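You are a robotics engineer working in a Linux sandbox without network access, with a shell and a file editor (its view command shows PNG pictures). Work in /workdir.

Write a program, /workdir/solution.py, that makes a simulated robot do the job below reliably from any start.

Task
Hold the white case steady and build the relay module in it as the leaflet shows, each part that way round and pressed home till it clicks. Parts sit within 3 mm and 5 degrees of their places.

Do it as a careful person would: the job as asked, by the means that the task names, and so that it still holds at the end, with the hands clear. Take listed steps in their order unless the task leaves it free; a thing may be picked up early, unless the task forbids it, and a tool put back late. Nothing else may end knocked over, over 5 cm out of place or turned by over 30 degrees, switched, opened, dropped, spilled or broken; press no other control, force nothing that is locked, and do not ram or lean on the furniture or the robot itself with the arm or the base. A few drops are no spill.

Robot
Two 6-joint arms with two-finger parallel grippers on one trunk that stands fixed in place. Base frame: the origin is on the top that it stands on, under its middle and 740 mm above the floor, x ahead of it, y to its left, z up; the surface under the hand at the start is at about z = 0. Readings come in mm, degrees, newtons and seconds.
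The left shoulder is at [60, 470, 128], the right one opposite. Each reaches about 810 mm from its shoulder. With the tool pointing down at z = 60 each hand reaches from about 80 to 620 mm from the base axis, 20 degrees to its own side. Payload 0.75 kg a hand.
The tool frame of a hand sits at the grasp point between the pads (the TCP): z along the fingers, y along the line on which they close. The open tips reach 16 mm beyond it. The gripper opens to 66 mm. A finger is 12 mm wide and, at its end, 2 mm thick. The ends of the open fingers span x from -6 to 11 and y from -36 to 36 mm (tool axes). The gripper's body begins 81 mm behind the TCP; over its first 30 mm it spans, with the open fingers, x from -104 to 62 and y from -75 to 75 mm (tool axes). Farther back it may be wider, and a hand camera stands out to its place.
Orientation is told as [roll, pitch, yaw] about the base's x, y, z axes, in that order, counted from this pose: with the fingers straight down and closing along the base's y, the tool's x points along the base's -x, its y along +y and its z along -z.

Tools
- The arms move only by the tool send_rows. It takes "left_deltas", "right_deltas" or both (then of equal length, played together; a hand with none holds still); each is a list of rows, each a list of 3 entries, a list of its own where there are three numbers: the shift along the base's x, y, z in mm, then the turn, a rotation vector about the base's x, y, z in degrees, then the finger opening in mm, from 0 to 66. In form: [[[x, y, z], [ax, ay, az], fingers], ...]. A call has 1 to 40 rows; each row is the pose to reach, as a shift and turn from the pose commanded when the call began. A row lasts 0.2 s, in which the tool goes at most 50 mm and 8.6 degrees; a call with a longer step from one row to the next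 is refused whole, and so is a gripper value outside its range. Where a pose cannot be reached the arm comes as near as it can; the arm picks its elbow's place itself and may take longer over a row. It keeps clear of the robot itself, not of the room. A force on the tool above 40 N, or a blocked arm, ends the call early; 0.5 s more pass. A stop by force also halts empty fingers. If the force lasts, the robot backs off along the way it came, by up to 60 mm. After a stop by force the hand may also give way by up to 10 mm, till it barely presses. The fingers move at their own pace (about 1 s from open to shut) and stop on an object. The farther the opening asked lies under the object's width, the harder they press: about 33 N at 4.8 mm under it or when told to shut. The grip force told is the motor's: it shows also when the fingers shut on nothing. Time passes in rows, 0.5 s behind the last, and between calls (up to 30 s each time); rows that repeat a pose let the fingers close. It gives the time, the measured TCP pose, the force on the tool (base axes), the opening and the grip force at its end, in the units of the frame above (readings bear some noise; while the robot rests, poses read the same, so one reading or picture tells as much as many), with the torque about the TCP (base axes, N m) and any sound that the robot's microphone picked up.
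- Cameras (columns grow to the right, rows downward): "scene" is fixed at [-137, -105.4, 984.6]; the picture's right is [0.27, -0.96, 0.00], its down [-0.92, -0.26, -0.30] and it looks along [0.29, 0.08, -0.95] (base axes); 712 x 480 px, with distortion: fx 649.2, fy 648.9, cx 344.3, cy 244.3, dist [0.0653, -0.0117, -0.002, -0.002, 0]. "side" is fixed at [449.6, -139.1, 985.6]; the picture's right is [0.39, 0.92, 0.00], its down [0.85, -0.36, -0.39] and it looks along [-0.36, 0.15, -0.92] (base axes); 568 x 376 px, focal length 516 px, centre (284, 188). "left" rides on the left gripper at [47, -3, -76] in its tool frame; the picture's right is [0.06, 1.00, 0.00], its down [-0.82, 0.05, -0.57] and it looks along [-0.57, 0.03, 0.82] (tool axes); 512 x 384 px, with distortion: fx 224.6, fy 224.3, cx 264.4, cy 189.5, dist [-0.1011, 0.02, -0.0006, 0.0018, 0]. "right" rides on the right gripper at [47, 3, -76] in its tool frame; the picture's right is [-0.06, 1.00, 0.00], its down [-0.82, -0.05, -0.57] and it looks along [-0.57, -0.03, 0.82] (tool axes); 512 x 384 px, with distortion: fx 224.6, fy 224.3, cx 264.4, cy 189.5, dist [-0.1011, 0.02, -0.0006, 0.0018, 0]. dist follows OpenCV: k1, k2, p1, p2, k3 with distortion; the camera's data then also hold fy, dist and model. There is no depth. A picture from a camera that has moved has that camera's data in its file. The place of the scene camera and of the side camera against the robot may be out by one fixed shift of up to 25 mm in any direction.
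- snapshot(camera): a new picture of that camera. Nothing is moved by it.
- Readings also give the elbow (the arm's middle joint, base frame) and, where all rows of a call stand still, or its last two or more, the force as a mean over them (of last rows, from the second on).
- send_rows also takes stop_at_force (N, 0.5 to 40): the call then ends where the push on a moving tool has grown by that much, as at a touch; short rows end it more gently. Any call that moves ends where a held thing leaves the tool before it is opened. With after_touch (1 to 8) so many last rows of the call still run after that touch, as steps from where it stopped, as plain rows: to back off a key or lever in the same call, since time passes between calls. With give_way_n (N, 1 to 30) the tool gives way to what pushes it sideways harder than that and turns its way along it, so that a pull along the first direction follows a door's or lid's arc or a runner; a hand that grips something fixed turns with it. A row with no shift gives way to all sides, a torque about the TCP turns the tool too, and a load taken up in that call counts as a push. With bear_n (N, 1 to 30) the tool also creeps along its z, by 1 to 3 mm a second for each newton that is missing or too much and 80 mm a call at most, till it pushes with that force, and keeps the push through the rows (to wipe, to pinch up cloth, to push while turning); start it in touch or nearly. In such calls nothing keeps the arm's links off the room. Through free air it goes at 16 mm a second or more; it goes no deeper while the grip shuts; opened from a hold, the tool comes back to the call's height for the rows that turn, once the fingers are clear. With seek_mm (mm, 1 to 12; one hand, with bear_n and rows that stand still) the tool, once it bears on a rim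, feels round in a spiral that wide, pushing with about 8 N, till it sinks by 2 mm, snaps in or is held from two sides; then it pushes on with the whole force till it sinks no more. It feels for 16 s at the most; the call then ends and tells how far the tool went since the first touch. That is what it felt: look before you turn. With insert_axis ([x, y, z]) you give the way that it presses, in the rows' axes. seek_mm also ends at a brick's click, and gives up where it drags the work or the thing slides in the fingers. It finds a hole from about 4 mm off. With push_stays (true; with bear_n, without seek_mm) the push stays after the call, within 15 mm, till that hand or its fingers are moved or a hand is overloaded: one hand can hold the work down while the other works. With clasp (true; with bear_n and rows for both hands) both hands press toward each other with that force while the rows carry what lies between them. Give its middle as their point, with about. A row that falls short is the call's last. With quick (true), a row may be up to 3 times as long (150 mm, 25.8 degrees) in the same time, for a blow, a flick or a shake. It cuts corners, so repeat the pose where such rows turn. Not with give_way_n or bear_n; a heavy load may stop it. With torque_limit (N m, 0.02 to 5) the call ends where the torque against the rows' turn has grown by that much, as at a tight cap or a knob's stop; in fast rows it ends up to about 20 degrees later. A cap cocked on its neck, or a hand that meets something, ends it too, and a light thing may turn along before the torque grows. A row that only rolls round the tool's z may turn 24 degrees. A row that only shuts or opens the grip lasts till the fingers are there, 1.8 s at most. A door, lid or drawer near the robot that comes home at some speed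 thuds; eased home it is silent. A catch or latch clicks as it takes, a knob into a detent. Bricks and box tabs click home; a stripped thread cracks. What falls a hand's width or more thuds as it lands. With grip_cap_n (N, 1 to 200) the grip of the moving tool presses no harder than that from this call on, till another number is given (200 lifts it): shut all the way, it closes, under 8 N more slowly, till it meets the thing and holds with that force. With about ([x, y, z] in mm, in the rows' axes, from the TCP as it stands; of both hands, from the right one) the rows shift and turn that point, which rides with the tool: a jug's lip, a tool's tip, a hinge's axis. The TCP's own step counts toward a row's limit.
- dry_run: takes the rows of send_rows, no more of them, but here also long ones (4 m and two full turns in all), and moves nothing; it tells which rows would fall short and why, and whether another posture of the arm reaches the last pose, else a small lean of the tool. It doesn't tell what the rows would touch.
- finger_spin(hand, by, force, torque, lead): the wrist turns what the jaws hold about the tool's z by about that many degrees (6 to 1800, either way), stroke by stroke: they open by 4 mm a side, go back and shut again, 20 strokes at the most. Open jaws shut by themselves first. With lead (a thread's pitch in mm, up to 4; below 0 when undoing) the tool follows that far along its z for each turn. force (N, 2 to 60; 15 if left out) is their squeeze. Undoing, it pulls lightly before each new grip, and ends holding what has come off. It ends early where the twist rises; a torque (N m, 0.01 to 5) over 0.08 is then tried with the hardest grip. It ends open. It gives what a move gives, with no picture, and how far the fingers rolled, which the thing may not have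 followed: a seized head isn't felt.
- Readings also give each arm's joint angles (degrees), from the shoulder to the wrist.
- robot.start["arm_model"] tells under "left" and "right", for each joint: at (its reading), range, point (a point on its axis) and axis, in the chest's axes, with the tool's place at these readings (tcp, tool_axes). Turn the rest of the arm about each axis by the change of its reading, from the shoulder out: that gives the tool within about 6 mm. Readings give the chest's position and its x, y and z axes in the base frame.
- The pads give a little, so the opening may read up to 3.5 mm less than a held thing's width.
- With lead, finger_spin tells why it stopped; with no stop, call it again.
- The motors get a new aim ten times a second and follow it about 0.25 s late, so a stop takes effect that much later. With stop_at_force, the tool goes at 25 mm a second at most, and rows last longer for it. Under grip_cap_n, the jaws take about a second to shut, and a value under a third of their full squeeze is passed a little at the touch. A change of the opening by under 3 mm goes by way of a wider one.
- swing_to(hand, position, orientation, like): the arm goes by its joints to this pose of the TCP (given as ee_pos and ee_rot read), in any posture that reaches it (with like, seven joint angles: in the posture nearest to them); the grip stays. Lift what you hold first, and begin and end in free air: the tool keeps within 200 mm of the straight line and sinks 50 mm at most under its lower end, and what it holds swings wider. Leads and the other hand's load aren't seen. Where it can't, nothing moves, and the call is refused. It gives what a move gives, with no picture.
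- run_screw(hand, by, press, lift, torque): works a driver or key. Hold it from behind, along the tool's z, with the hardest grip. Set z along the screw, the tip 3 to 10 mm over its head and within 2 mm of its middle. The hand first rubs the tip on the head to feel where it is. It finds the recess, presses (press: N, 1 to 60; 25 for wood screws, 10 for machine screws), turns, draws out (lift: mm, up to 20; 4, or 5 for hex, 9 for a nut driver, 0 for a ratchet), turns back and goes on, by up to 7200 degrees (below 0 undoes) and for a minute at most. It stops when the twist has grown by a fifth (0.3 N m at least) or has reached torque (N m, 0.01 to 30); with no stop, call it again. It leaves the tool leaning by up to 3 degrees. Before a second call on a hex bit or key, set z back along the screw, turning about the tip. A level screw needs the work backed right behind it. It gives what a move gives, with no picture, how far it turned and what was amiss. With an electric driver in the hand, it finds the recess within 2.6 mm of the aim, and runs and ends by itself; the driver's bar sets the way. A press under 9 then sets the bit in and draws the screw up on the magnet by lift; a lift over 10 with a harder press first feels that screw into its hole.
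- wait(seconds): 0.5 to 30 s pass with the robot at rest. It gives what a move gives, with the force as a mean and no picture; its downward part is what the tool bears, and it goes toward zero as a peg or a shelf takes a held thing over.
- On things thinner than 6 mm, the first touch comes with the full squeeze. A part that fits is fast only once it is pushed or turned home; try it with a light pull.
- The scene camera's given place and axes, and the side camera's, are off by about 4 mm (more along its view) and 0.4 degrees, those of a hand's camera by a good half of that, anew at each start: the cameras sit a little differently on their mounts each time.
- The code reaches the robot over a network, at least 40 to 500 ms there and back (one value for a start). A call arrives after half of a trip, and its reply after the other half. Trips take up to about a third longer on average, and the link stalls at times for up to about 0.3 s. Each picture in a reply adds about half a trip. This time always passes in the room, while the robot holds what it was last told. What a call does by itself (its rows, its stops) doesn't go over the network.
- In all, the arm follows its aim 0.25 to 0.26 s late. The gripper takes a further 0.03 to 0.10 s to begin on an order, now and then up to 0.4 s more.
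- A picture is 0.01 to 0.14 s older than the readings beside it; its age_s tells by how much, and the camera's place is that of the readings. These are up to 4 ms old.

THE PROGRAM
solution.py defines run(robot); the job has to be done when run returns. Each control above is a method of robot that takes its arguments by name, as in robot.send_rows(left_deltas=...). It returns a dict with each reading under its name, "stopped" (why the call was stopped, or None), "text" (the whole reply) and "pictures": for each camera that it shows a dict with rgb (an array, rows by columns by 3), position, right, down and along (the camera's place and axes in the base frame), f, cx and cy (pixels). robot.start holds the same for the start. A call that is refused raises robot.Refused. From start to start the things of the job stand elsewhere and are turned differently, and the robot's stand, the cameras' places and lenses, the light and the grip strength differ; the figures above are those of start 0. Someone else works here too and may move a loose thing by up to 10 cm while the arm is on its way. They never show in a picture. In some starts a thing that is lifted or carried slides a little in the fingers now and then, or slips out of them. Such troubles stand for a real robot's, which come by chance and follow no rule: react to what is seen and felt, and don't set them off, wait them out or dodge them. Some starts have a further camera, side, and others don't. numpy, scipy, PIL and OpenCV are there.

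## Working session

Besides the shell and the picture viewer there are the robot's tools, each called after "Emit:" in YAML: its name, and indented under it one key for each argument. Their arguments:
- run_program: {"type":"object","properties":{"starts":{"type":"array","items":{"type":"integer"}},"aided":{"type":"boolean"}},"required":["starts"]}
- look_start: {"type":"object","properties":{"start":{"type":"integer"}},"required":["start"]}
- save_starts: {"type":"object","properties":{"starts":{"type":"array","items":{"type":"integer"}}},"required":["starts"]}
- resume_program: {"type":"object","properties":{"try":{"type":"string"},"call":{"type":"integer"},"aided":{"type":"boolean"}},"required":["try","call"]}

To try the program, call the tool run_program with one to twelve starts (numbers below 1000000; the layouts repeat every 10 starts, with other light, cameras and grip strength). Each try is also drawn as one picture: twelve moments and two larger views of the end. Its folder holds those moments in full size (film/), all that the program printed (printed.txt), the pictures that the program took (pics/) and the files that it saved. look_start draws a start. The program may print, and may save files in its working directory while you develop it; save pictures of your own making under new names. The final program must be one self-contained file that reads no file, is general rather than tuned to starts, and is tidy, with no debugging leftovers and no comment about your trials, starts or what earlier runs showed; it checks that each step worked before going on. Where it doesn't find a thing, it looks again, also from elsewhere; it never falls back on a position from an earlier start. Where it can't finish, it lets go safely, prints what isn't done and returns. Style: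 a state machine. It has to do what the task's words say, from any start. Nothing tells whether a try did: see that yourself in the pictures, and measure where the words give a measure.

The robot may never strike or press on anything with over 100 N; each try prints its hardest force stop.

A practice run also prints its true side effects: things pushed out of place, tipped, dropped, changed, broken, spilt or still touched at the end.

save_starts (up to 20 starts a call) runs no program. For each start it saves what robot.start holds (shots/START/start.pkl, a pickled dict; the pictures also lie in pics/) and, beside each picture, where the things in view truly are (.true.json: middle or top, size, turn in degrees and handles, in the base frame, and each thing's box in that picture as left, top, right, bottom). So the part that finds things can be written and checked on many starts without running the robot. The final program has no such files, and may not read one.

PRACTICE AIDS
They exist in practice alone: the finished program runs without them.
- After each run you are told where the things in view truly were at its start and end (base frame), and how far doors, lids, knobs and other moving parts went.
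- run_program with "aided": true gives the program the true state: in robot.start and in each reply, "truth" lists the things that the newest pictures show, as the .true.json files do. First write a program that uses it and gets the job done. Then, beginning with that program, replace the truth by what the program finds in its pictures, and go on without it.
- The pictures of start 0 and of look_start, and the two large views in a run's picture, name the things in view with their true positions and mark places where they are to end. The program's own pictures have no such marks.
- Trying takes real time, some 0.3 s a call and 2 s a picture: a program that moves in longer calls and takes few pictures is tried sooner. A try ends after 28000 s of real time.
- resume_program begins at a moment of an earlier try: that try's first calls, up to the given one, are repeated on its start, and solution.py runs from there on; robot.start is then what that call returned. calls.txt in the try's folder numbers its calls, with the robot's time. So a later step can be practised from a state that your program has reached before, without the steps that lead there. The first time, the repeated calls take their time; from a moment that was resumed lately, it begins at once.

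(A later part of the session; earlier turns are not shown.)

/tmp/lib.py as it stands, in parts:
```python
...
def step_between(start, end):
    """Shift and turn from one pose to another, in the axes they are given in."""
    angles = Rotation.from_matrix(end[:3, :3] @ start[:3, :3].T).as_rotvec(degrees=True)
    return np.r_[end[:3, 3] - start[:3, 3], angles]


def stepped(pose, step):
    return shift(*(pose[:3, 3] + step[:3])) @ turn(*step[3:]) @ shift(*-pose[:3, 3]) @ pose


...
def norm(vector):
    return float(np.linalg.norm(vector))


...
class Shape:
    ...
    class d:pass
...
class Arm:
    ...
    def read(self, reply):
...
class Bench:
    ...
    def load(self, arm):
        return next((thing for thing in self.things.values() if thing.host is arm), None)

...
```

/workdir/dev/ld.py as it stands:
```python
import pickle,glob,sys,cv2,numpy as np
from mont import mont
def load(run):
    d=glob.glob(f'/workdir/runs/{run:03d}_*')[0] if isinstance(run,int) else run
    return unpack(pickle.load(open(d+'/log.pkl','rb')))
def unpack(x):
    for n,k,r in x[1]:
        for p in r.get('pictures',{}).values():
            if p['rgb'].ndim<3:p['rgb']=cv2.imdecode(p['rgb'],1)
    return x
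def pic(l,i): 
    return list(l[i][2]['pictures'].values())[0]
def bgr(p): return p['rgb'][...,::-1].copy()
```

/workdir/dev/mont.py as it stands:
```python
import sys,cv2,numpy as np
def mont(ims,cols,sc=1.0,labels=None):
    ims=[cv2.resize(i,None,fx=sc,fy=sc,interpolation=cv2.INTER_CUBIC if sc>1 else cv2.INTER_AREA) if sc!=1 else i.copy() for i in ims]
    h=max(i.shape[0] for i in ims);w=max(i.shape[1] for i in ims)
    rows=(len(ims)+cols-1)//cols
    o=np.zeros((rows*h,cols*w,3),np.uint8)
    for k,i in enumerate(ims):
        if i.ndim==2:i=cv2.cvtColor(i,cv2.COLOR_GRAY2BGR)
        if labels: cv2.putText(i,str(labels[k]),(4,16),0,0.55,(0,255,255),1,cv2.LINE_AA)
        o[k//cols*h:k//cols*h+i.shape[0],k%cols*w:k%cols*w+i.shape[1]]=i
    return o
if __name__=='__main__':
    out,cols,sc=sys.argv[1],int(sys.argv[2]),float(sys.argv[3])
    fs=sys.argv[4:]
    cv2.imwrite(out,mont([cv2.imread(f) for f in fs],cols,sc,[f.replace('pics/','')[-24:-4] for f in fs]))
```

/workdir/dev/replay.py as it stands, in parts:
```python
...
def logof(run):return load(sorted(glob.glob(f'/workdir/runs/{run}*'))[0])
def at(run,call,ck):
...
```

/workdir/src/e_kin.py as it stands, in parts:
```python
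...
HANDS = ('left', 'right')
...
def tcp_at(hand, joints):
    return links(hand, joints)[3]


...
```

Emit:
resume_program:
  try: "027_start22"
  call: 512

```text
start 22: the program ran to its end; ended at 813 s after 16 calls; force stops 0; side effects: rm hood is still touched; rm plug3 is still touched; picture: runs/030_start22/film.png
truly, at the start (base frame, mm): white module case middle [181.0, 22.0, 7.0], turned -56.0 degrees; green relay board middle [48.0, 278.0, 28.0], turned -118.0 degrees; orange relay middle [315.0, -244.0, 21.0], turned -125.0 degrees; blue relay middle [261.0, -323.0, 21.0], turned -125.0 degrees; blue relay middle [288.0, -283.0, 21.0], turned -125.0 degrees; orange relay middle [233.0, -362.0, 21.0], turned -125.0 degrees; silver converter module middle [243.0, -243.0, 20.0], turned -125.0 degrees; red radio module middle [268.0, -206.0, 22.0], turned -125.0 degrees; yellow fuse middle [222.0, -274.0, 19.0], turned -125.0 degrees; grey module hood middle [224.0, 274.0, 24.0], turned -69.0 degrees; black display middle [187.0, -323.0, 15.0], turned -125.0 degrees; green terminal plug middle [102.0, -156.0, 7.0], turned -121.0 degrees; green terminal plug middle [33.0, -155.0, 7.0], turned -121.0 degrees; green terminal plug middle [66.0, -216.0, 7.0], turned 101.0 degrees; green terminal plug middle [56.0, -278.0, 7.0], turned 55.0 degrees; leaflet middle [465.0, 107.0, 133.0], turned -106.0 degrees
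truly, at the end (base frame, mm): white module case middle [195.0, 17.0, 7.0], turned -50.0 degrees; green relay board middle [195.0, 17.0, 24.0], turned -50.0 degrees; grey module hood middle [195.0, 17.0, 34.0], turned -50.0 degrees; black display middle [218.0, -10.0, 61.0], turned -50.0 degrees; green terminal plug middle [182.0, -41.0, 22.0], turned -50.0 degrees; green terminal plug middle [79.0, -90.0, 7.0], turned -123.0 degrees; green terminal plug middle [136.0, 14.0, 22.0], turned -50.0 degrees; green terminal plug middle [215.0, 79.0, 22.0], turned 125.0 degrees; leaflet middle [465.0, 107.0, 133.0], turned -106.0 degrees; plate rest middle [48.0, 278.0, 6.0], turned -118.0 degrees; parts holder middle [250.0, -288.0, 6.0], turned -125.0 degrees
>start left #1 sup 0.69 case [194.6  20.4  -0.2] -54.9 tilt 1.9 tip [-11.6 -50.6  12.9] F [-1.  -1.1 -2.3] | right #2 sup 0.84 case [194.2  21.1  -0.4] -55.1 tilt 0.4 tip [-36.5  64.3  21.5] F [-0.1 -1.  -0.7] gap (np.float64(11.600002721939447), array([-0.5,  0. , -0.1])) 12 0
>slid left #5 sup 0.70 case [192.9  16.9   1.5] -53.8 tilt 1.1 tip [-13.6 -46.7  12.3] F [-0.1 -0.3 -2.2] | right #6 sup 0.87 case [192.3  19.7  -0.7] -54.1 tilt 0.2 tip [-33.9  61.2  20.5] F [ 6.4 21.3  0.1] gap (np.float64(8.358868656840585), array([ 2. ,  0. , -1.1])) 12 0
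>F1.5 left #8 sup 0.71 case [192.4  16.7   1.4] -53.5 tilt 1.0 tip [-13.1 -43.7  14.1] F [-3.4 -1.3 -2.5] | right #9 sup 0.88 case [191.8  19.2  -0.6] -53.6 tilt 0.1 tip [-34.5  60.5  20.5] F [ 5.5 12.5 -3. ] gap (np.float64(7.653147142346015), array([ 1.3,  0. , -1.1])) 12 0
  ! 10 ['stopped in row 3 (left hand): the arm was blocked (hand on something outside); the commanded pose is now the measured one']
>F3 left #11 sup 0.68 case [188.5  15.6   0.8] -50.7 tilt 0.6 tip [-10.1 -33.4  15.6] F [ 0.7  3.1 -0.7] | right #12 sup 0.54 case [191.7  21.8  -0.7] -50.5 tilt 0.9 tip [-33.9  55.9  19.5] F [1.6 8.6 0.9] gap (np.float64(2.9631360773941395), array([ 1.6,  0. , -2. ])) 12 0
>relaxed left #15 sup 0.68 case [188.4  15.5   0.7] -50.7 tilt 0.6 tip [-10.3 -33.3  15.3] F [  0.3 -13.5   1. ] | right #16 sup 0.54 case [191.6  21.8  -0.9] -50.6 tilt 0.8 tip [-33.9  56.   19.6] F [ 1.1  4.6 -0.5] gap (np.float64(3.020511216644067), array([ 1.7,  0. , -1.9])) 12 0
real 18s cpu 3s
```

```bash
cd /workdir/dev; cat > lag.py <<'E'
exec(open('replay.py').read())
def lags(run,ck,a,b,base=0):
    s,l=logof(run);job,_=at(run,0,ck);aims={h:job.arms[h].aim for h in HANDS}
    for i,(n,k,r) in list(enumerate(l))[a:b]:
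        if n=='snapshot':continue
        o=f'{i+1} {n[:4]} {len(k.get("left_deltas",k.get("right_deltas",[])))}'
        for h,arm in job.arms.items():
            p0=arm.read_pose;arm.read(r)
            if n=='swing_to' and k['hand']==h:aims[h]=tcp_at(h,np.delete(k['like'],2))
            elif h+'_deltas' in k:x=k[h+'_deltas'][-1];aims[h]=stepped(aims[h],np.r_[x[0],x[1]])
            e=step_between(arm.read_pose,aims[h]);o+=f' | {h[0]} moved {step_between(p0,arm.read_pose)[:3]} lag {e[:3]} {norm(e[:3]):.0f} {norm(e[3:]):.1f}d F{arm.force}'
            if 'is now the measured' in r['text']:aims[h]=arm.read_pose
        print(o,r.get('heard') or '',(r['stopped'] or '')[:40])
if __name__=='__main__':lags(sys.argv[1],(sys.argv[2],int(sys.argv[3])),int(sys.argv[4]),int(sys.argv[5]))
E
python lag.py 027_start22 027_start22 394 394 399;python lag.py 027_start22 027_start22 434 434 439; python lag.py 027_start22 027_start22 512 512 517;  python lag.py 027_start28 027_start28 90 90 96
```

```text
395 send 6 | l moved [ 0.  -0.1  0.1] lag [-0.6 -1.1  6.9] 7 1.5d F[ 3.4 -1.3 -2.3] | r moved [1.5 3.3 0.7] lag [5.2 5.1 7. ] 10 1.2d F[ -3.1 -15.9   0.2]  
396 send 4 | l moved [0.2 0.  0.1] lag [-8.6 -5.7 10. ] 14 2.6d F[ 8.5  3.  -2.3] | r moved [ 0.8  0.1 -0.1] lag [15.3  5.3  7.4] 18 2.3d F[ -8.2 -18.8   0.7]  
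397 send 4 | l moved [-1.5 -2.6  1.5] lag [-14.7  -8.3  10.9] 20 3.1d F[15.8  1.1 -1. ] | r moved [4.6 0.1 0. ] lag [21.9  5.2  7.9] 24 2.9d F[-11.2 -12.8   4.1] snap 
398 send 6 | l moved [0.  0.4 0.2] lag [ 0.3 -0.6  5.7] 6 1.6d F[ 0.1  0.8 -0.7] | r moved [-0.1  0.4  0. ] lag [-0.   4.1 15. ] 16 1.9d F[1.1 8.7 2.5]  
435 send 9 | l moved [-0.1 -0.1  0.4] lag [-0.2 -2.3 12.1] 12 2.7d F[ 4.4 -2.4 -2.2] | r moved [ 2.5  2.  -0.9] lag [5.2 5.6 6.6] 10 1.0d F[ -4.6 -12.7   0.3]  
436 send 3 | l moved [ 0.8 -0.6 -0.3] lag [-9.5 -4.8 11.6] 16 3.0d F[11.8 -3.2 -0.4] | r moved [1.3 0.3 0. ] lag [11.9  5.6  7.3] 15 1.9d F[ -9.6 -12.5   1.3]  
437 send 4 | l moved [-1.4 -2.2  1.5] lag [-16.9  -7.5  12.3] 22 3.5d F[13.4  0.7 -0.1] | r moved [4.7 0.4 0. ] lag [15.6  5.3  8.2] 18 2.5d F[-11.2 -16.3   1. ] snap 
438 send 6 | l moved [-0.1  0.3  0.3] lag [ 1.3 -0.5  6.8] 7 2.0d F[ 2.  -2.   0.8] | r moved [-0.1  0.4  0. ] lag [ 0.8  3.7 11.1] 12 1.4d F[-0.9 -3.2 -2.8]  
513 send 8 | l moved [ 0.2 -0.1  0.5] lag [ 0.9 -0.5 13.5] 14 3.1d F[ 0.4 -1.8 -1.9] | r moved [-4.2 -4.8 -1. ] lag [-2.5  4.8 28.8] 29 3.1d F[ 5.  20.3  0. ]  
514 send 4 | l moved [2.3 0.9 1.4] lag [ 8.7  0.4 18.5] 20 3.4d F[-3.5 -2.4 -2.5] | r moved [-1.1  0.1  0.1] lag [-9.1  4.8 27.3] 29 2.4d F[ 4.7 11.5 -3.4]  
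515 send 4 | l moved [8.5 1.8 1.7] lag [10.3  1.4 17.6] 20 3.1d F[ 0.2  3.4 -0.1] | r moved [-5.9  0.8 -0.1] lag [-10.9   4.1  26.2] 29 2.2d F[2.3 8.1 2.5]  stopped in row 4 (left hand): the arm wa
516 send 2 | l moved [-0.1  0.1  0.1] lag [ 0.1 -0.1  3.4] 3 0.4d F[ 0.3 -8.2  0. ] | r moved [0. 0. 0.] lag [-0.  -0.1  4. ] 4 0.3d F[ 1.7  6.5 -0.6]  
91 send 8 | l moved [ 0.1 -0.2 -4.4] lag [-0.8 -2.7  4.9] 6 0.6d F[ 0.9  4.3 -0.3] | r moved [0.  0.1 0.2] lag [1.2 4.4 9.9] 11 1.6d F[ 0.5  0.9 -3.3]  
92 send 6 | l moved [-5.2  1.3 -6.3] lag [-5.5  1.5 -5. ] 8 1.6d F[ 3.4 -1.7  6.8] | r moved [-3.7  0.5 -0.3] lag [ 4.9  3.9 10.2] 12 2.0d F[-3.   3.7 -5.5]  
93 send 6 | l moved [-1.5  0.1 -1.9] lag [-15.3   6.6 -17.1] 24 3.4d F[ 7.9 -7.  17.1] | r moved [-1.4  0.3 -0.4] lag [ 6.3  3.6 10.6] 13 2.3d F[-4.2  5.9 -8.6] snap 
95 send 6 | l moved [0.7 0.  0.5] lag [-0.9 -4.7 18.4] 19 2.2d F[ 1.5  0.5 -4.6] | r moved [0.7 0.  0.1] lag [ 5.6  3.6 10.5] 12 2.3d F[-2.3  2.  -1.1]  
96 send 1 | l moved [ 0.1 -0.1  0.2] lag [-1.  -4.6 18.2] 19 2.2d F[ 0.8  0.  -2.6] | r moved [ 3.  -1.   0.1] lag [ 2.6  4.6 10.4] 12 1.9d F[-1.2  0.9 -2.4]  
```

```bash
cd /workdir; python - <<'E'
import json,glob
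f=sorted(glob.glob('shots/16/pics/*scene*.true.json'))[0];d=json.load(open(f))
print({k:v for k,v in d.items() if k!='things'})
for t in d['things'][:3]:print(t)
E
cat runs/030_start22/calls.txt | tail -3
```

```text
{'time_s': 0.0}
{'name': 'white module case', 'centre': [187.0, 30.0, 7.0], 'size': [204.0, 92.0, 14.0], 'yaw': -67.0, 'tilt': 0, 'foot_top_z': [0.0, 14.0], 'box': [289, 171, 423, 247]}
{'name': 'green relay board', 'centre': [-15.0, 231.0, 28.0], 'size': [153.0, 85.0, 32.0], 'yaw': -110.0, 'tilt': 0, 'foot_top_z': [12.0, 44.0], 'box': [133, 256, 251, 357]}
{'name': 'orange relay', 'centre': [266.0, -163.0, 21.0], 'size': [13.0, 29.0, 32.0], 'yaw': -88.0, 'tilt': 0, 'foot_top_z': [5.0, 37.0], 'box': [485, 175, 500, 199]}
526 812.3 s send_rows
527 812.4 s snapshot
528 812.8 s snapshot
```

```bash
cd /workdir; ls; wc -l src/*.py; cat dev/mkexp.sh; cat dev/exp_head.py; cat dev/e6.py
```

```text
dev
old
pics
runs
shots
solution.py
src
start0
v
   77 src/a_geom.py
  107 src/b_solid.py
  198 src/d_view.py
  134 src/d_wsearch.py
  200 src/e_kin.py
  231 src/f_arm.py
  157 src/g_things.py
  106 src/g_world.py
  265 src/h_job.py
  160 src/i_plan.py
  178 src/j_work.py
  174 src/k_job.py
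 1987 total
cd /workdir; (echo "import sys"; cat src/a_geom.py src/b_solid.py dev/dims.py; echo "D.update($(cat dev/dims.json))"; cat dev/models.py dev/c_models.py src/[d-z]_*.py dev/exp_head.py "$@") > ${OUT:-solution.py}
import pickle,time,json,glob,traceback,io,os
np.set_printoptions(precision=1,suppress=True,linewidth=200)
class Rec:
    def __init__(s,r):s.r=r;s.start=r.start;s.log=[];s.Refused=r.Refused;s.notes=[];s.base=0;s.t0=time.time()
    def __getattr__(s,n):
        def f(**k):
            r=getattr(s.r,n)(**k);s.log.append((n,k,r))
            if s.said() not in([],['taken']):print('  !',len(s.log),s.said())
            return r
        return f
    def said(s):return [x[:260] for x in s.log[-1][2]['text'].split('\n') if not x.startswith(('left_','right_','t:','chest','left j','right j','stops so','hardest'))]
    def save(s):
        for n,k,r in s.log:
            for p in r.get('pictures',{}).values():p['rgb']=cv2.imencode('.png',p['rgb'])[1]
        pickle.dump((s.start,s.log),open('log.pkl','wb'));pickle.dump(s.notes,open('notes.pkl','wb'))
def truth_pose(t):return upright(t['centre'][0],t['centre'][1],t['foot_top_z'][0],t['yaw'])
REC=None
def _named():
    N={('shape',k):v for k,v in SHAPES.items()};N.update({('step',s.name):s for s in STEPS});N.update({('grip',k):v for k,v in GRIPS.items()});N['brace',0]=BRACE
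    N.update({('state',s.name):s for s in State});N.update({('class',k):v for k,v in globals().items() if isinstance(v,type) and v.__module__==Shape.__module__});N['robot',0]=REC;return N
class Pk(pickle.Pickler):
    def persistent_id(s,o):return s.ids.get(id(o))
class Unpk(pickle.Unpickler):
    def persistent_load(s,p):return _named()[tuple(p.split('|')) if p[-1]!='0' or p.startswith('step') else (p.split('|')[0],0)]
def checkpoint(job,tag):
    n=len(REC.log)+REC.base;keep=job.link.reply,job.trouble;job.link.reply=None
    if job.trouble:job.trouble=(type(job.trouble).__name__,getattr(job.trouble,'thing',None))
    p=Pk(open(f'ck_{n}.pkl','wb'),4);p.ids={id(v):f'{k[0]}|{k[1]}' for k,v in _named().items()}
    if not os.path.exists(f'ck_{n}.done'):p.dump(job)
    job.link.reply,job.trouble=keep;print('CK',n,f'({len(REC.log)})',tag,f'{time.time()-REC.t0:.0f}s')
def restore(run,n):
    job=Unpk(open(glob.glob(f'/workdir/runs/{run}*/ck_{n}.pkl')[0],'rb')).load();REC.base=n;job.link.reply=REC.start
    if job.trouble:k,t=job.trouble;job.trouble=globals()[k](t or 'earlier')
    for k,v in vars(Job(REC)).items():vars(job).setdefault(k,v)
    return job
_measure=Bench.measure
def measure(job,view,thing,level,guess=None):
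    g=thing.pose(view.eye.arm) if guess is None else guess
    f=_measure(job,view,thing,level,guess);e=f.edges
    if VERBOSE>(guess is not None):print('   see',len(REC.log),thing.name,f'sup {f.support:.2f} n {f.count}',to_twist(inverse(g@shift(*thing.shape.middle))@f.seen@shift(*thing.shape.middle)).round(1),f'tilt {tilt_of(f.seen):.1f} z {f.seen[2,3]:.1f}')
    call=max([i for i,x in enumerate(REC.log) if x[0]=='snapshot' and x[1]['camera']==view.eye.source],default=-1)
    if e is not None:REC.notes.append(dict(call=call,name=thing.name,kind=thing.kind,pose=f.pose,guess=inverse(view.pose)@g,held=isinstance(thing.host,Arm),cam=view.given,mount=view.eye.arm and view.eye.arm.mount,given_mount=view.eye.arm and view.eye.arm.given_mount,support=f.support,a=view.project(apply(f.pose,e.points-e.halves*.5)).astype('f2'),b=view.project(apply(f.pose,e.points+e.halves*.5)).astype('f2'),w=e.weight.astype('f2')))
    return f
Bench.measure=measure
_rate=Bench.rate
def rate(job,view,thing,guess):
    f=_rate(job,view,thing,guess)
    if VERBOSE:print(f'   rate {len(REC.log)} {view.eye.source} {thing.name} q {f.quality:.2f} sup {f.support:.2f} at',f.seen[:3,3].round(0),f'{yaw_of(f.seen):.0f} tilt {tilt_of(f.seen):.1f}')
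    return f
Bench.rate=rate
_offset=Worker.offset
def offset(job,step,part):
    o=_offset(job,step,part)
    if VERBOSE:print(f'  offset {len(REC.log)} {o[0]:.1f}',o[1],o[2])
    return o
Worker.offset=offset
def desc(G):
    return f"y{yaw_of(G@FINGERS_DOWN):.0f}p{np.degrees(np.arcsin(G[:3,2]@(turn(z=yaw_of(G@FINGERS_DOWN))[:3,0])))*-1:.0f}" if G is not None else '-'
def _wrap(name):
    f=getattr(Job,name)
    def g(job):
        if name!='on_survey':checkpoint(job,name[3:].upper()+' '+(job.step.name if len(job.done)<len(STEPS) else ''))
        if STOP(job):return State.END
        out=f(job)
        if name=='on_choose' and job.plan.take:P=job.plan;print(f'  plan {P.score:.0f} take {P.take.score:.0f} {P.take.thing.name} {desc(P.take.grasp)} hold {P.hold.score:.0f} {desc(P.hold.grasp)} x {P.hold.grasp[0,3]:.0f}')
        if name in('on_find','on_finish','on_make_room'):report(job)
        return out
    setattr(Job,name,g)
for _n in [n for n in vars(Job) if n.startswith('on_')]:_wrap(_n)
STOP=lambda job:False
VERBOSE=1
def from_truth(job,T):
    n=0
    for t in T:
        k=t['name'].split()[-1]
        if k in('case','board','hood','leaflet'):job.things[k].place=truth_pose(t)
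        if k=='display':job.tray.place=truth_pose(t)@shift(-67,30,-5)
        if k=='plug':job.plugs[n].place=truth_pose(t);n+=1
    job.things['rails'].place=job.things['board'].place@shift(z=-12)
def report(job):
    print(' chart',job.chart.errors[:12],job.chart.errors[24:],[(t.name,*[round(float(x)) for x in(*t.place[:2,3],yaw_of(t.place))]) for t in job.known() if t.host is None and t.kind!='rails'])
class Tee:
    def __init__(s):s.f=open('trace.txt','w');s.o=sys.stdout
    def write(s,x):
        s.f.write(x);s.f.flush();s.line=getattr(s,'line','')+x
        if s.line.endswith('\n'):
            if not s.line.startswith((' ','CK')) or 'pop' in s.line or 'stopped' in s.line:s.o.write(s.line)
            s.line=''
    def flush(s):pass
def main(r):Job(r).run()
def run(robot):
    global REC
    REC=r=Rec(robot);sys.stdout=Tee()
    try:main(r)
    except Exception:print(traceback.format_exc(limit=-4).replace('\n','\n.'))
    finally:print(f'real {time.time()-r.t0:.0f}s cpu {time.process_time():.0f}s');sys.stdout=sys.stdout.o;r.save()
def top_pose(x,y,z,yaw,pitch):
    tool=pointing((0,0,0),yaw,pitch);skin=apply(tool,SHUT_FINGERS);low=skin[skin[:,2].argmin()]
    return shift(x-low[0],y-low[1],z-low[2])@tool
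def both(job,tag):
    L,R=job.arms['left'],job.arms['right'];o=[]
    for a in(L,R):
        v=job.look(a);f=job.measure(v,job.case,WIDE,job.case.pose(a));job.note(v,job.case,f,False)
        o.append(f'{a.hand} #{len(REC.log)} sup {f.support:.2f} case {f.seen[:3,3]} {yaw_of(f.seen):.1f} tilt {tilt_of(f.seen):.1f} tip {apply(inverse(f.seen)@a.pose,[3,0,16])} F {a.force}')
    print('>'+tag,' | '.join(o),'gap',job.offset(job.step,job.part)[:2],job.link.clicks,job.link.pops)
def main(r):
    job=restore('027_start22',512);step,part=job.step,job.part;arm,holder=part.host,job.holder
    both(job,'start');job.snapshot('side')
    goal, stand = job.aligned(step, part, 4.0), holder.pose
    line = unit((stand @ PAD - part.pose())[:3, 3] * [1, 1, 0])
    arm.slide(goal, speed=3, free=False);both(job,'slid')
    for force in (1.5, 3):
        job.link.ramp({arm: arm.aim_to_push(goal, force * line), holder: holder.aim_to_push(stand, -force * line)});both(job,f'F{force}')
    job.snapshot('side')
    job.link.ramp({arm: arm.aim_for(arm.pose), holder: holder.aim_for(holder.pose)});both(job,'relaxed')
```

```bash
cd /workdir; cat src/e_kin.py src/f_arm.py
```

```text
# ----------------------------------------------------------------------------
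# Arms: kinematics, the room they take, and ways round obstacles.
# ----------------------------------------------------------------------------

HANDS = ('left', 'right')
FINGERS_DOWN = np.diag([-1.0, 1.0, -1.0, 1.0])
UPPER_ARM, FOREARM, WRIST_TO_TCP = np.array([59.55, 0.0, 300.0]), 300.0, 199.7
JOINT_LOW = np.array([-170.0, -60.0, 12.0, -150.0, -100.0, -172.0])
JOINT_HIGH = np.array([170.0, 68.0, 172.0, 150.0, 123.0, 172.0])
OPEN = 66.0
PAD = shift(3, 0, 10)


def mirror(hand):
    return 1.0 if hand == 'right' else -1.0


def shoulder(hand):
    return np.array([60.0, -470.0 * mirror(hand), 128.0])


def hinge(axis, angles):
    """Turns about a coordinate axis, for any array of angles."""
    angles = np.radians(angles)
    poses = np.zeros(np.shape(angles) + (4, 4)) + np.eye(4)
    i, j = (axis + 1) % 3, (axis + 2) % 3
    poses[..., i, i] = poses[..., j, j] = np.cos(angles)
    poses[..., j, i], poses[..., i, j] = np.sin(angles), -np.sin(angles)
    return poses


def links(hand, joints):
    """Frames of the upper arm, the forearm, the wrist and the TCP, for one posture or many."""
    sign, angle = mirror(hand), np.asarray(joints, float).T
    upper = shift(*shoulder(hand)) @ hinge(2, sign * angle[0]) @ hinge(1, angle[1])
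    fore = upper @ shift(*UPPER_ARM) @ hinge(1, angle[2] - 90) @ hinge(0, sign * angle[3])
    wrist = fore @ shift(FOREARM) @ hinge(1, angle[4])
    return upper, fore, wrist, wrist @ hinge(0, sign * angle[5]) @ shift(WRIST_TO_TCP) @ hinge(1, 90)


def tcp_at(hand, joints):
    return links(hand, joints)[3]


def joints_for(hand, pose, near=np.zeros(6)):
    """Joint angles for a TCP pose, elbow up, the forearm rolled as in near; None if too far."""
    sign = mirror(hand)
    wrist = pose[:3, 3] - WRIST_TO_TCP * pose[:3, 2] - shoulder(hand)
    upper, reach = norm(UPPER_ARM), norm(wrist)
    if not 20 < reach < upper + FOREARM - 0.1:
        return None
    offset = np.arctan2(UPPER_ARM[0], UPPER_ARM[2])
    at_shoulder = np.arccos((upper ** 2 + reach ** 2 - FOREARM ** 2) / (2 * upper * reach))
    at_elbow = np.arccos((upper ** 2 + FOREARM ** 2 - reach ** 2) / (2 * upper * FOREARM))
    pan, lean, bend = np.degrees([np.arctan2(wrist[1], wrist[0]),
                                  np.arctan2(norm(wrist[:2]), wrist[2]) - at_shoulder - offset,
                                  np.pi - at_elbow + offset])
    rest = (inverse(turn(z=pan) @ turn(y=lean + bend - 90)) @ pose @ turn(y=-90))[:3, :3]
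    roll, pitch, spin = np.degrees([np.arctan2(rest[1, 0], -rest[2, 0]),
                                    np.arccos(np.clip(rest[0, 0], -1, 1)),
                                    np.arctan2(rest[0, 1], rest[0, 2])])
    joints = np.array([sign * pan, lean, bend, sign * roll, pitch, sign * spin])
    if abs(wrapped(joints[3] - near[3])) > 90:
        joints[3:] = wrapped(joints[3] + 180), -pitch, wrapped(joints[5] + 180)
    return joints


def reachable(hand, pose, near=np.zeros(6)):
    """Joint angles for a pose, if they lie within the joints' working ranges."""
    joints = joints_for(hand, pose, near)
    return joints if joints is not None and ((joints > JOINT_LOW) & (joints < JOINT_HIGH)).all() else None


def jacobian(hand, joints):
    """TCP shift (mm) and turn (degrees) for a degree of each joint."""
    here = tcp_at(hand, joints)
    return np.stack([step_between(here, there) / 0.01 for there in tcp_at(hand, joints + 0.01 * np.eye(6))], axis=1)


def pointing(position, yaw=0.0, pitch=0.0, roll=0.0):
    """A TCP pose with the fingers down, then leant in its own axes."""
    return shift(*position) @ turn(z=yaw) @ FINGERS_DOWN @ turn(y=pitch) @ turn(x=roll)


def beads(first, last, count):
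    """Balls (x, y, z, radius) in a row."""
    return np.linspace(first, last, count)


def twins(*balls):
    """Balls with their mirror images across y."""
    return np.r_[np.array(balls, float), np.array(balls) * [1, -1, 1, 1]]


UPPER_BALLS = np.r_[beads([0, 0, 100, 28], [0, 0, 260, 28], 5), beads([0, 0, 300, 36], [60, 0, 300, 36], 3)]
FORE_BALLS = np.r_[beads([45, 0, 0, 28], [150, 0, 0, 26], 4), [[186, 0, 0, 33], [258, 0, -14, 32]],
                   twins([229, 23, -3, 31], [262, 9, 10, 22], [298, 11, 3, 24])]
WRIST_BALLS = twins([9, 10, -3, 23], [37, 10, 11, 26], [58, 11, 16, 23], [42, 7, -19, 20])
HAND_BALLS = np.r_[beads([10, -64, -94, 15], [10, 64, -94, 15], 7), beads([-11, -65, -94, 15], [-11, 65, -94, 15], 7),
                   [[0, 0, -130, 32], [-42, 0, -122, 18], [50, 0, -81, 14], [32, 0, -98, 12]],
                   twins([-78, 7, -121, 14], [-98, 12, -112, 15])]
TIP_BALLS = np.array([[x, y, z, r] for z, y, r, xs in ((14.5, 1.5, 1.5, (-0.3, 6.9)), (10.5, 1.5, 1.5, (-1.5, 7.6)),
                                                       (6, 2, 2, (-2.3, 7.8)), (1, 3, 3, (-2.8, 7.7)),
                                                       (-6, 4.5, 4.5, (-3.5, 7.5)), (-16, 8, 7.5, (-4, 7)))
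                      for x in xs])
ROOT_BALLS = np.array([[-6, 14, -33, 12], [9, 14, -33, 12], [-8, 22, -55, 17], [10, 22, -55, 18]], float)


def both_fingers(balls, opening):
    return twins(*balls + [0, opening / 2, 0, 0])


def hand_balls(opening):
    return np.r_[HAND_BALLS, both_fingers(np.r_[TIP_BALLS, ROOT_BALLS], opening)]


def placed(frames, balls):
    """Balls carried into the base frame by one frame or many."""
    centres = balls[:, :3] @ np.swapaxes(frames[..., :3, :3], -1, -2) + frames[..., None, :3, 3]
    return np.concatenate([centres, np.broadcast_to(balls[:, 3:], centres.shape[:-1] + (1,))], axis=-1)


def arm_balls(hand, joints, tool_balls):
    groups = UPPER_BALLS, FORE_BALLS, WRIST_BALLS, tool_balls
    return np.concatenate([placed(frame, balls) for frame, balls in zip(links(hand, joints), groups)], axis=-2)


POST_BALLS = np.r_[[[0, 0, 14, 50], [0, 0, 36, 49], [0, 0, 74, 40]], beads([-10, 0, 115, 23], [-198, 0, 640, 23], 24)]
BASE_BALLS = np.array([[60 + x, y, z, r] for y in (-470, 470)
                       for x, z, r in ((0, 15, 66), (0, 60, 66), (0, 130, 52), (-140, 30, 70))])
BASE_PLATES = [(shift(60, y) @ turn(z=yaw), np.array([-98.0, -41, 0]), np.array([98.0, 41, 12]))
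               for y in (-470, 470) for yaw in (0, 45, 90, 135)]
WALL_Y = 605.0


def ball_gaps(balls, others):
    return (np.linalg.norm(balls[..., None, :3] - others[:, :3], axis=-1) - others[:, 3]).min(axis=-1) - balls[..., 3]


def box_gaps(balls, boxes):
    gaps = np.full(balls.shape[:-1], np.inf)
    for pose, low, high in boxes:
        local = (balls[..., :3] - pose[:3, 3]) @ pose[:3, :3]
        beyond = np.maximum(low - local, local - high)
        gaps = np.minimum(gaps, np.linalg.norm(np.maximum(beyond, 0), axis=-1) + np.minimum(beyond.max(axis=-1), 0))
    return gaps - balls[..., 3]


class Room:
    """What one arm, with what it holds, has to keep clear of."""

    def __init__(self, hand, tool_balls, boxes, balls):
        self.hand, self.tool_balls = hand, tool_balls
        self.boxes, self.balls = BASE_PLATES + boxes, np.r_[POST_BALLS, BASE_BALLS, balls]

    def clearance(self, postures):
        """The least gap in mm for each posture."""
        whole = arm_balls(self.hand, np.atleast_2d(postures), self.tool_balls)
        upper_arm, balls = np.split(whole, [len(UPPER_BALLS)], axis=1)
        gripper = whole[:, -len(self.tool_balls):]
        gaps = np.minimum(np.minimum(ball_gaps(balls, self.balls), box_gaps(balls, self.boxes)),
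                          balls[..., 2] - balls[..., 3])
        own = np.linalg.norm(gripper[:, :, None, :3] - upper_arm[:, None, :, :3], axis=-1)
        own = own - gripper[:, :, None, 3] - upper_arm[:, None, :, 3]
        return np.min([gaps.min(axis=1), (WALL_Y - whole[..., 1] - whole[..., 3]).min(axis=1), own.min(axis=(1, 2))],
                      axis=0)

    def route(self, start, goal, margin=25.0):
        """Postures from start to goal that keep the margin, or as much of it as the two ends allow."""
        ends = np.minimum(self.clearance([start, goal]) - 2, margin)
        random = np.random.default_rng(1)

        def raised(joints, height):
            pose = shift(*random.normal(size=2) * height / 4, height) @ tcp_at(self.hand, joints)
            found = reachable(self.hand, pose, joints)
            return joints if found is None or abs(found[5] - joints[5]) > 90 else found

        def is_free(path):
            spots = tcp_at(self.hand, path)[:, :3, 3]
            away = np.linalg.norm(spots[:, None] - spots[[0, -1]], axis=2)
            needed = np.minimum((ends + 0.15 * away).min(axis=1), margin)
            return all((self.clearance(path[k::5]) >= needed[k::5]).all() for k in range(min(5, len(path))))

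        for attempt in range(160):
            heights = random.uniform(0.3, 1, size=2) * min(40 + 15 * attempt, 260)
            corners = [raised(start, heights[0]), raised(goal, heights[1])] if attempt else []
            if attempt > 12 and attempt % 2:
                middle = np.mean(corners, axis=0) + random.normal(size=6) * [15, 10, 10, 8, 15, 50]
                corners.insert(1, np.clip(middle, JOINT_LOW, JOINT_HIGH))
            path = spaced([start, *corners, goal])
            if is_free(path):
                return path
        return None


def spaced(corners):
    """Postures at most 1.5 degrees apart along straight lines between the corners."""
    rates = np.array([1, 1, 1, 0.6, 0.6, 0.4]) / 1.5
    return np.concatenate([corners[:1]] + [np.linspace(a, b, int(np.abs((b - a) * rates).max()) + 2)[1:]
                                           for a, b in zip(corners, corners[1:])])
# ----------------------------------------------------------------------------
# Moving: each joint sticks until its aim is beyond a band round where it stands.
# ----------------------------------------------------------------------------

USUAL_DROOP = np.array([0, -0.5, 0.2, 0, 0, 0])
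STIFFNESS = np.array([0.75, 4.6, 3.96, 0.18, 0.65, 0.18])  # N m a degree


class Trouble(Exception):
    """A step did not go as it should."""


class Arm:
    """One arm. Its joints and pose are what it reads, put right by the joints' offsets; its aim is as sent."""

    def __init__(self, hand, link):
        self.hand, self.link = hand, link
        self.opening, self.offsets, self.droop = OPEN, np.zeros(6), USUAL_DROOP
        self.given_mount = self.mount = None
        self.read(link.reply)
        self.aim, self.adrift = self.read_pose, True

    @property
    def joints(self):
        return self.reading + self.offsets

    @property
    def pose(self):
        return tcp_at(self.hand, self.joints)

    def read(self, reply):
        pose = shift(*reply[self.hand + '_ee_pos'])
        pose[:3, :3] = Rotation.from_euler('xyz', reply[self.hand + '_ee_rot'], degrees=True).as_matrix()
        self.reading = np.delete(np.array(reply[self.hand + '_joint angles'], float), 2)
        self.read_pose = pose @ FINGERS_DOWN
        solved = self.solve(self.read_pose)
        if solved is not None and np.abs(solved - self.reading).max() < 3:
            self.reading = solved
        self.gap = reply[self.hand + '_opening']
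        self.force = np.array(reply.get(self.hand + '_mean force', reply[self.hand + '_contact_force']))

    def solve(self, pose):
        return joints_for(self.hand, pose, self.reading)

    def band(self):
        """Half the friction band of each joint; the shoulder's grows with the arm's reach."""
        _, fore, wrist, _ = links(self.hand, self.joints)
        reach = sum(norm((frame[:3, 3] - shoulder(self.hand))[:2]) for frame in (fore, wrist)) / 600
        return np.array([0.12, 0.42 + 0.5 * reach, 0.34, 0.12, 0.12, 0.1])

    def lead(self):
        """How far each joint's aim is ahead of it."""
        aimed = self.solve(self.aim)
        return self.droop.copy() if aimed is None else wrapped(aimed - self.reading)

    def play(self, poses, opening=None, free=True, heading=None, **options):
        """Sends the aim through poses, one a row."""
        if opening is not None:
            self.opening = float(np.clip(opening, 0, OPEN))
        before = self.reading
        reply = self.link.send({self: poses}, **options)
        if 'out of reach' in reply['text']:
            self.aim, self.adrift = tcp_at(self.hand, self.reading + self.droop), True
        elif free and not reply['stopped']:
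            lead, band, moved = self.lead(), self.band(), self.reading - before
            sliding = np.sign(moved if heading is None else heading) * (np.abs(moved) > 0.25)
            self.droop = np.where(sliding, lead - sliding * band, np.clip(self.droop, lead - band, lead + band))
        return reply

    def grip(self, opening, **options):
        return self.play([self.aim], opening, free=False, **options)

    def aim_at(self, aim, speed=8.0, rest=0, **options):
        """Takes the aim to a pose in short, even rows."""
        step = step_between(self.aim, aim)
        count = min(int(np.ceil(max(norm(step[:3]) / speed, norm(step[3:]) / 3, 1))), 36)
        rows = [stepped(self.aim, step * k / count) for k in range(1, count + 1)]
        return self.play(rows + [aim] * rest, **options)

    def aim_for(self, goal, slack=0.0):
        """The aim that just draws the arm to the goal.

        Wrist joints that are within slack degrees stay, and the stiffer joints make up for them.
        """
        wanted = self.solve(goal)
        if wanted is None:
            raise Trouble(f'the {self.hand} arm cannot reach its goal')
        error = wrapped(wanted - self.joints)
        stays = (np.abs(error) < slack) & (np.arange(6) >= 3)
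        if stays.any():
            rates = jacobian(self.hand, self.joints)[:3]
            error[:3] += np.linalg.solve(rates[:, :3], rates[:, stays] @ error[stays])
        pull = np.clip(error / [0.02, 0.1, 0.04, 0.1, 0.1, 0.1], -1, 1)
        lead = np.where(stays, self.lead(), error + self.droop + pull * self.band())
        return tcp_at(self.hand, self.reading + lead)

    def relax(self):
        """Takes any push off the hand."""
        aim = self.aim_for(self.pose)
        if norm(step_between(self.aim, aim)) > 1:
            self.aim_at(aim, free=False)

    def aim_to_push(self, goal, force):
        """The aim that draws the arm to the goal and there makes its pads push with a force."""
        path, lever = self.line(goal), goal[:3, :3] @ PAD[:3, 3]
        onward = np.linalg.solve(jacobian(self.hand, path[-1]), np.r_[unit(force), 0, 0, 0])
        torques = jacobian(self.hand, path[-1]).T @ np.r_[np.degrees(force), np.cross(lever, force)] / 1000
        leads = self.droop + self.band() * np.clip(onward / 0.03, -1, 1) + torques / STIFFNESS
        return tcp_at(self.hand, path[-1] - self.offsets + leads)

    def settle(self, goal, tolerance=0.5, axis=(0, 0, 1), tries=5):
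        """Brings the arm to a goal nearby; it may be farther off along the axis than across it."""
        for _ in range(tries):
            error = step_between(self.pose, goal)
            along = error[:3] @ axis
            if max(norm(error[:3] - along * np.array(axis)), abs(along) / 2.5, norm(error[3:]) / 2.5) < tolerance:
                return True
            self.check(self.aim_at(self.aim_for(goal, slack=0.5), rest=1))
        return False

    def check(self, reply):
        if reply['stopped'] or 'out of reach' in reply['text']:
            raise Trouble(f'the {self.hand} arm was held up: {reply["stopped"] or "out of reach"}')
        return reply

    def line(self, goal):
        """Postures along a straight way of the TCP."""
        step = step_between(self.pose, goal)
        count = int(max(norm(step[:3]) / 3, norm(step[3:]), 1)) + 1
        path = [self.joints]
        for share in np.arange(1, count + 1) / count:
            path.append(joints_for(self.hand, stepped(self.pose, step * share), path[-1]))
            if path[-1] is None:
                raise Trouble(f'the {self.hand} arm cannot reach its goal')

    def swing(self, joints):
        """Goes to a posture nearby by the joints; this also makes the aim known exactly."""
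        aimed = joints - self.offsets + USUAL_DROOP
        pose = tcp_at(self.hand, aimed)
        angles = Rotation.from_matrix((pose @ FINGERS_DOWN)[:3, :3]).as_euler('xyz', degrees=True)
        reply = self.link.call('swing_to', hand=self.hand, position=pose[:3, 3].tolist(), orientation=angles.tolist(),
                               like=np.insert(aimed, 2, 0).tolist())
        self.adrift = 'is now the measured' in reply['text']
        self.aim, self.droop = self.read_pose if self.adrift else pose, USUAL_DROOP
        self.check(reply)

    def travel(self, path, opening=None):
        """Runs along a path; where the wrist lies straight, poses do not tell its posture, so there it swings."""
        straight = np.abs(path[:, 4]) < 10
        straight[0] |= self.adrift
        while straight.any() and not straight[straight.argmax():].all():
            first = straight.argmax()
            last = first + straight[first:].argmin()
            if first > 1:
                self.follow(path[:first], opening)
            self.swing(path[last])
            path, straight = np.r_[[self.joints], path[last:]], np.r_[False, straight[last:]]
        self.follow(path, opening)

    def follow(self, path, opening=None, speed=30.0, **options):
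        """Runs along closely spaced postures, easing in and out."""
        heading = np.gradient(path, axis=0)
        pulls = np.clip(heading / (0.05 * np.abs(heading).max() + 1e-9), -1, 1)
        aims = tcp_at(self.hand, path - self.offsets + self.droop + self.band() * pulls)
        ending = np.trunc(pulls[-8:].mean(axis=0) * 1.1)
        steps = [step_between(a, b) for a, b in zip([self.aim, *aims], aims)]
        cost = np.cumsum([max(norm(s[:3]) / speed, norm(s[3:]) / 6.0, 1e-6) for s in steps])
        rows, done = [], 0.0
        while done < cost[-1] - 1e-6:
            done = min(done + min(1.0, 0.4 + 0.6 * done, 0.2 + 0.5 * (cost[-1] - done)), cost[-1])
            k = min(np.searchsorted(cost, done), len(aims) - 1)
            before = cost[k - 1] if k else 0.0
            rows.append(stepped(aims[k - 1] if k else self.aim, steps[k] * (done - before) / (cost[k] - before)))
        while len(rows) > 40:
            self.check(self.play(rows[:40], opening, free=False))
            rows = rows[40:]
        return self.check(self.play(rows, opening, heading=ending, **options))

    def slide(self, goal, opening=None, speed=14.0, **options):
        return self.follow(self.line(goal), opening, speed, **options)

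    def rise(self, height):
        """Goes straight up, as far as the arm reaches."""
        for share in (1, 0.7, 0.4) if height > 5 else ():
            goal = shift(z=share * height) @ self.pose
            if reachable(self.hand, goal, self.joints) is not None:
                return self.slide(goal)


class Link:
    """The robot's controls, keeping both arms' readings up to date."""

    def __init__(self, robot):
        self.robot, self.reply = robot, robot.start
        self.arms = {hand: Arm(hand, self) for hand in HANDS}
        self.fixed_cameras = [camera for camera in ('scene', 'side') if camera in robot.start['pictures']]
        self.clicks = self.pops = 0

    def send(self, aims, **options):
        """Sends the aims of one arm or both through poses, one a row."""
        for arm, poses in aims.items():
            steps = [step_between(arm.aim, pose) for pose in poses]
            options[arm.hand + '_deltas'] = [[s[:3].tolist(), s[3:].tolist(), arm.opening] for s in steps]
        reply = self.call('send_rows', **options)
        for arm, poses in aims.items():
            arm.aim = poses[-1]
            if 'is now the measured' in reply['text']:
                arm.aim, arm.droop, arm.adrift = arm.read_pose, USUAL_DROOP, True
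        return reply

    def ramp(self, aims, speed=5.0, rest=1):
        """Takes the aims of both arms to poses nearby, in step."""
        steps = {arm: step_between(arm.aim, aim) for arm, aim in aims.items()}
        count = int(np.clip(max(max(norm(s[:3]) / speed, norm(s[3:]) / 3) for s in steps.values()) + 1, 1, 36))
        shares = np.minimum(np.arange(1, count + rest + 1) / count, 1)
        return self.send({arm: [stepped(arm.aim, step * share) for share in shares] for arm, step in steps.items()})

    def call(self, control, **arguments):
        try:
            reply = getattr(self.robot, control)(**arguments)
        except self.robot.Refused as refusal:
            raise Trouble(f'{control} was refused: {refusal}')
        if 'left_ee_pos' in reply:
            self.reply = reply
            for arm in self.arms.values():
                arm.read(reply)
        heard = str(reply.get('heard'))
        self.clicks += heard.count('snap') + heard.count('click')
        self.pops += heard.count('pop')
        return reply
```

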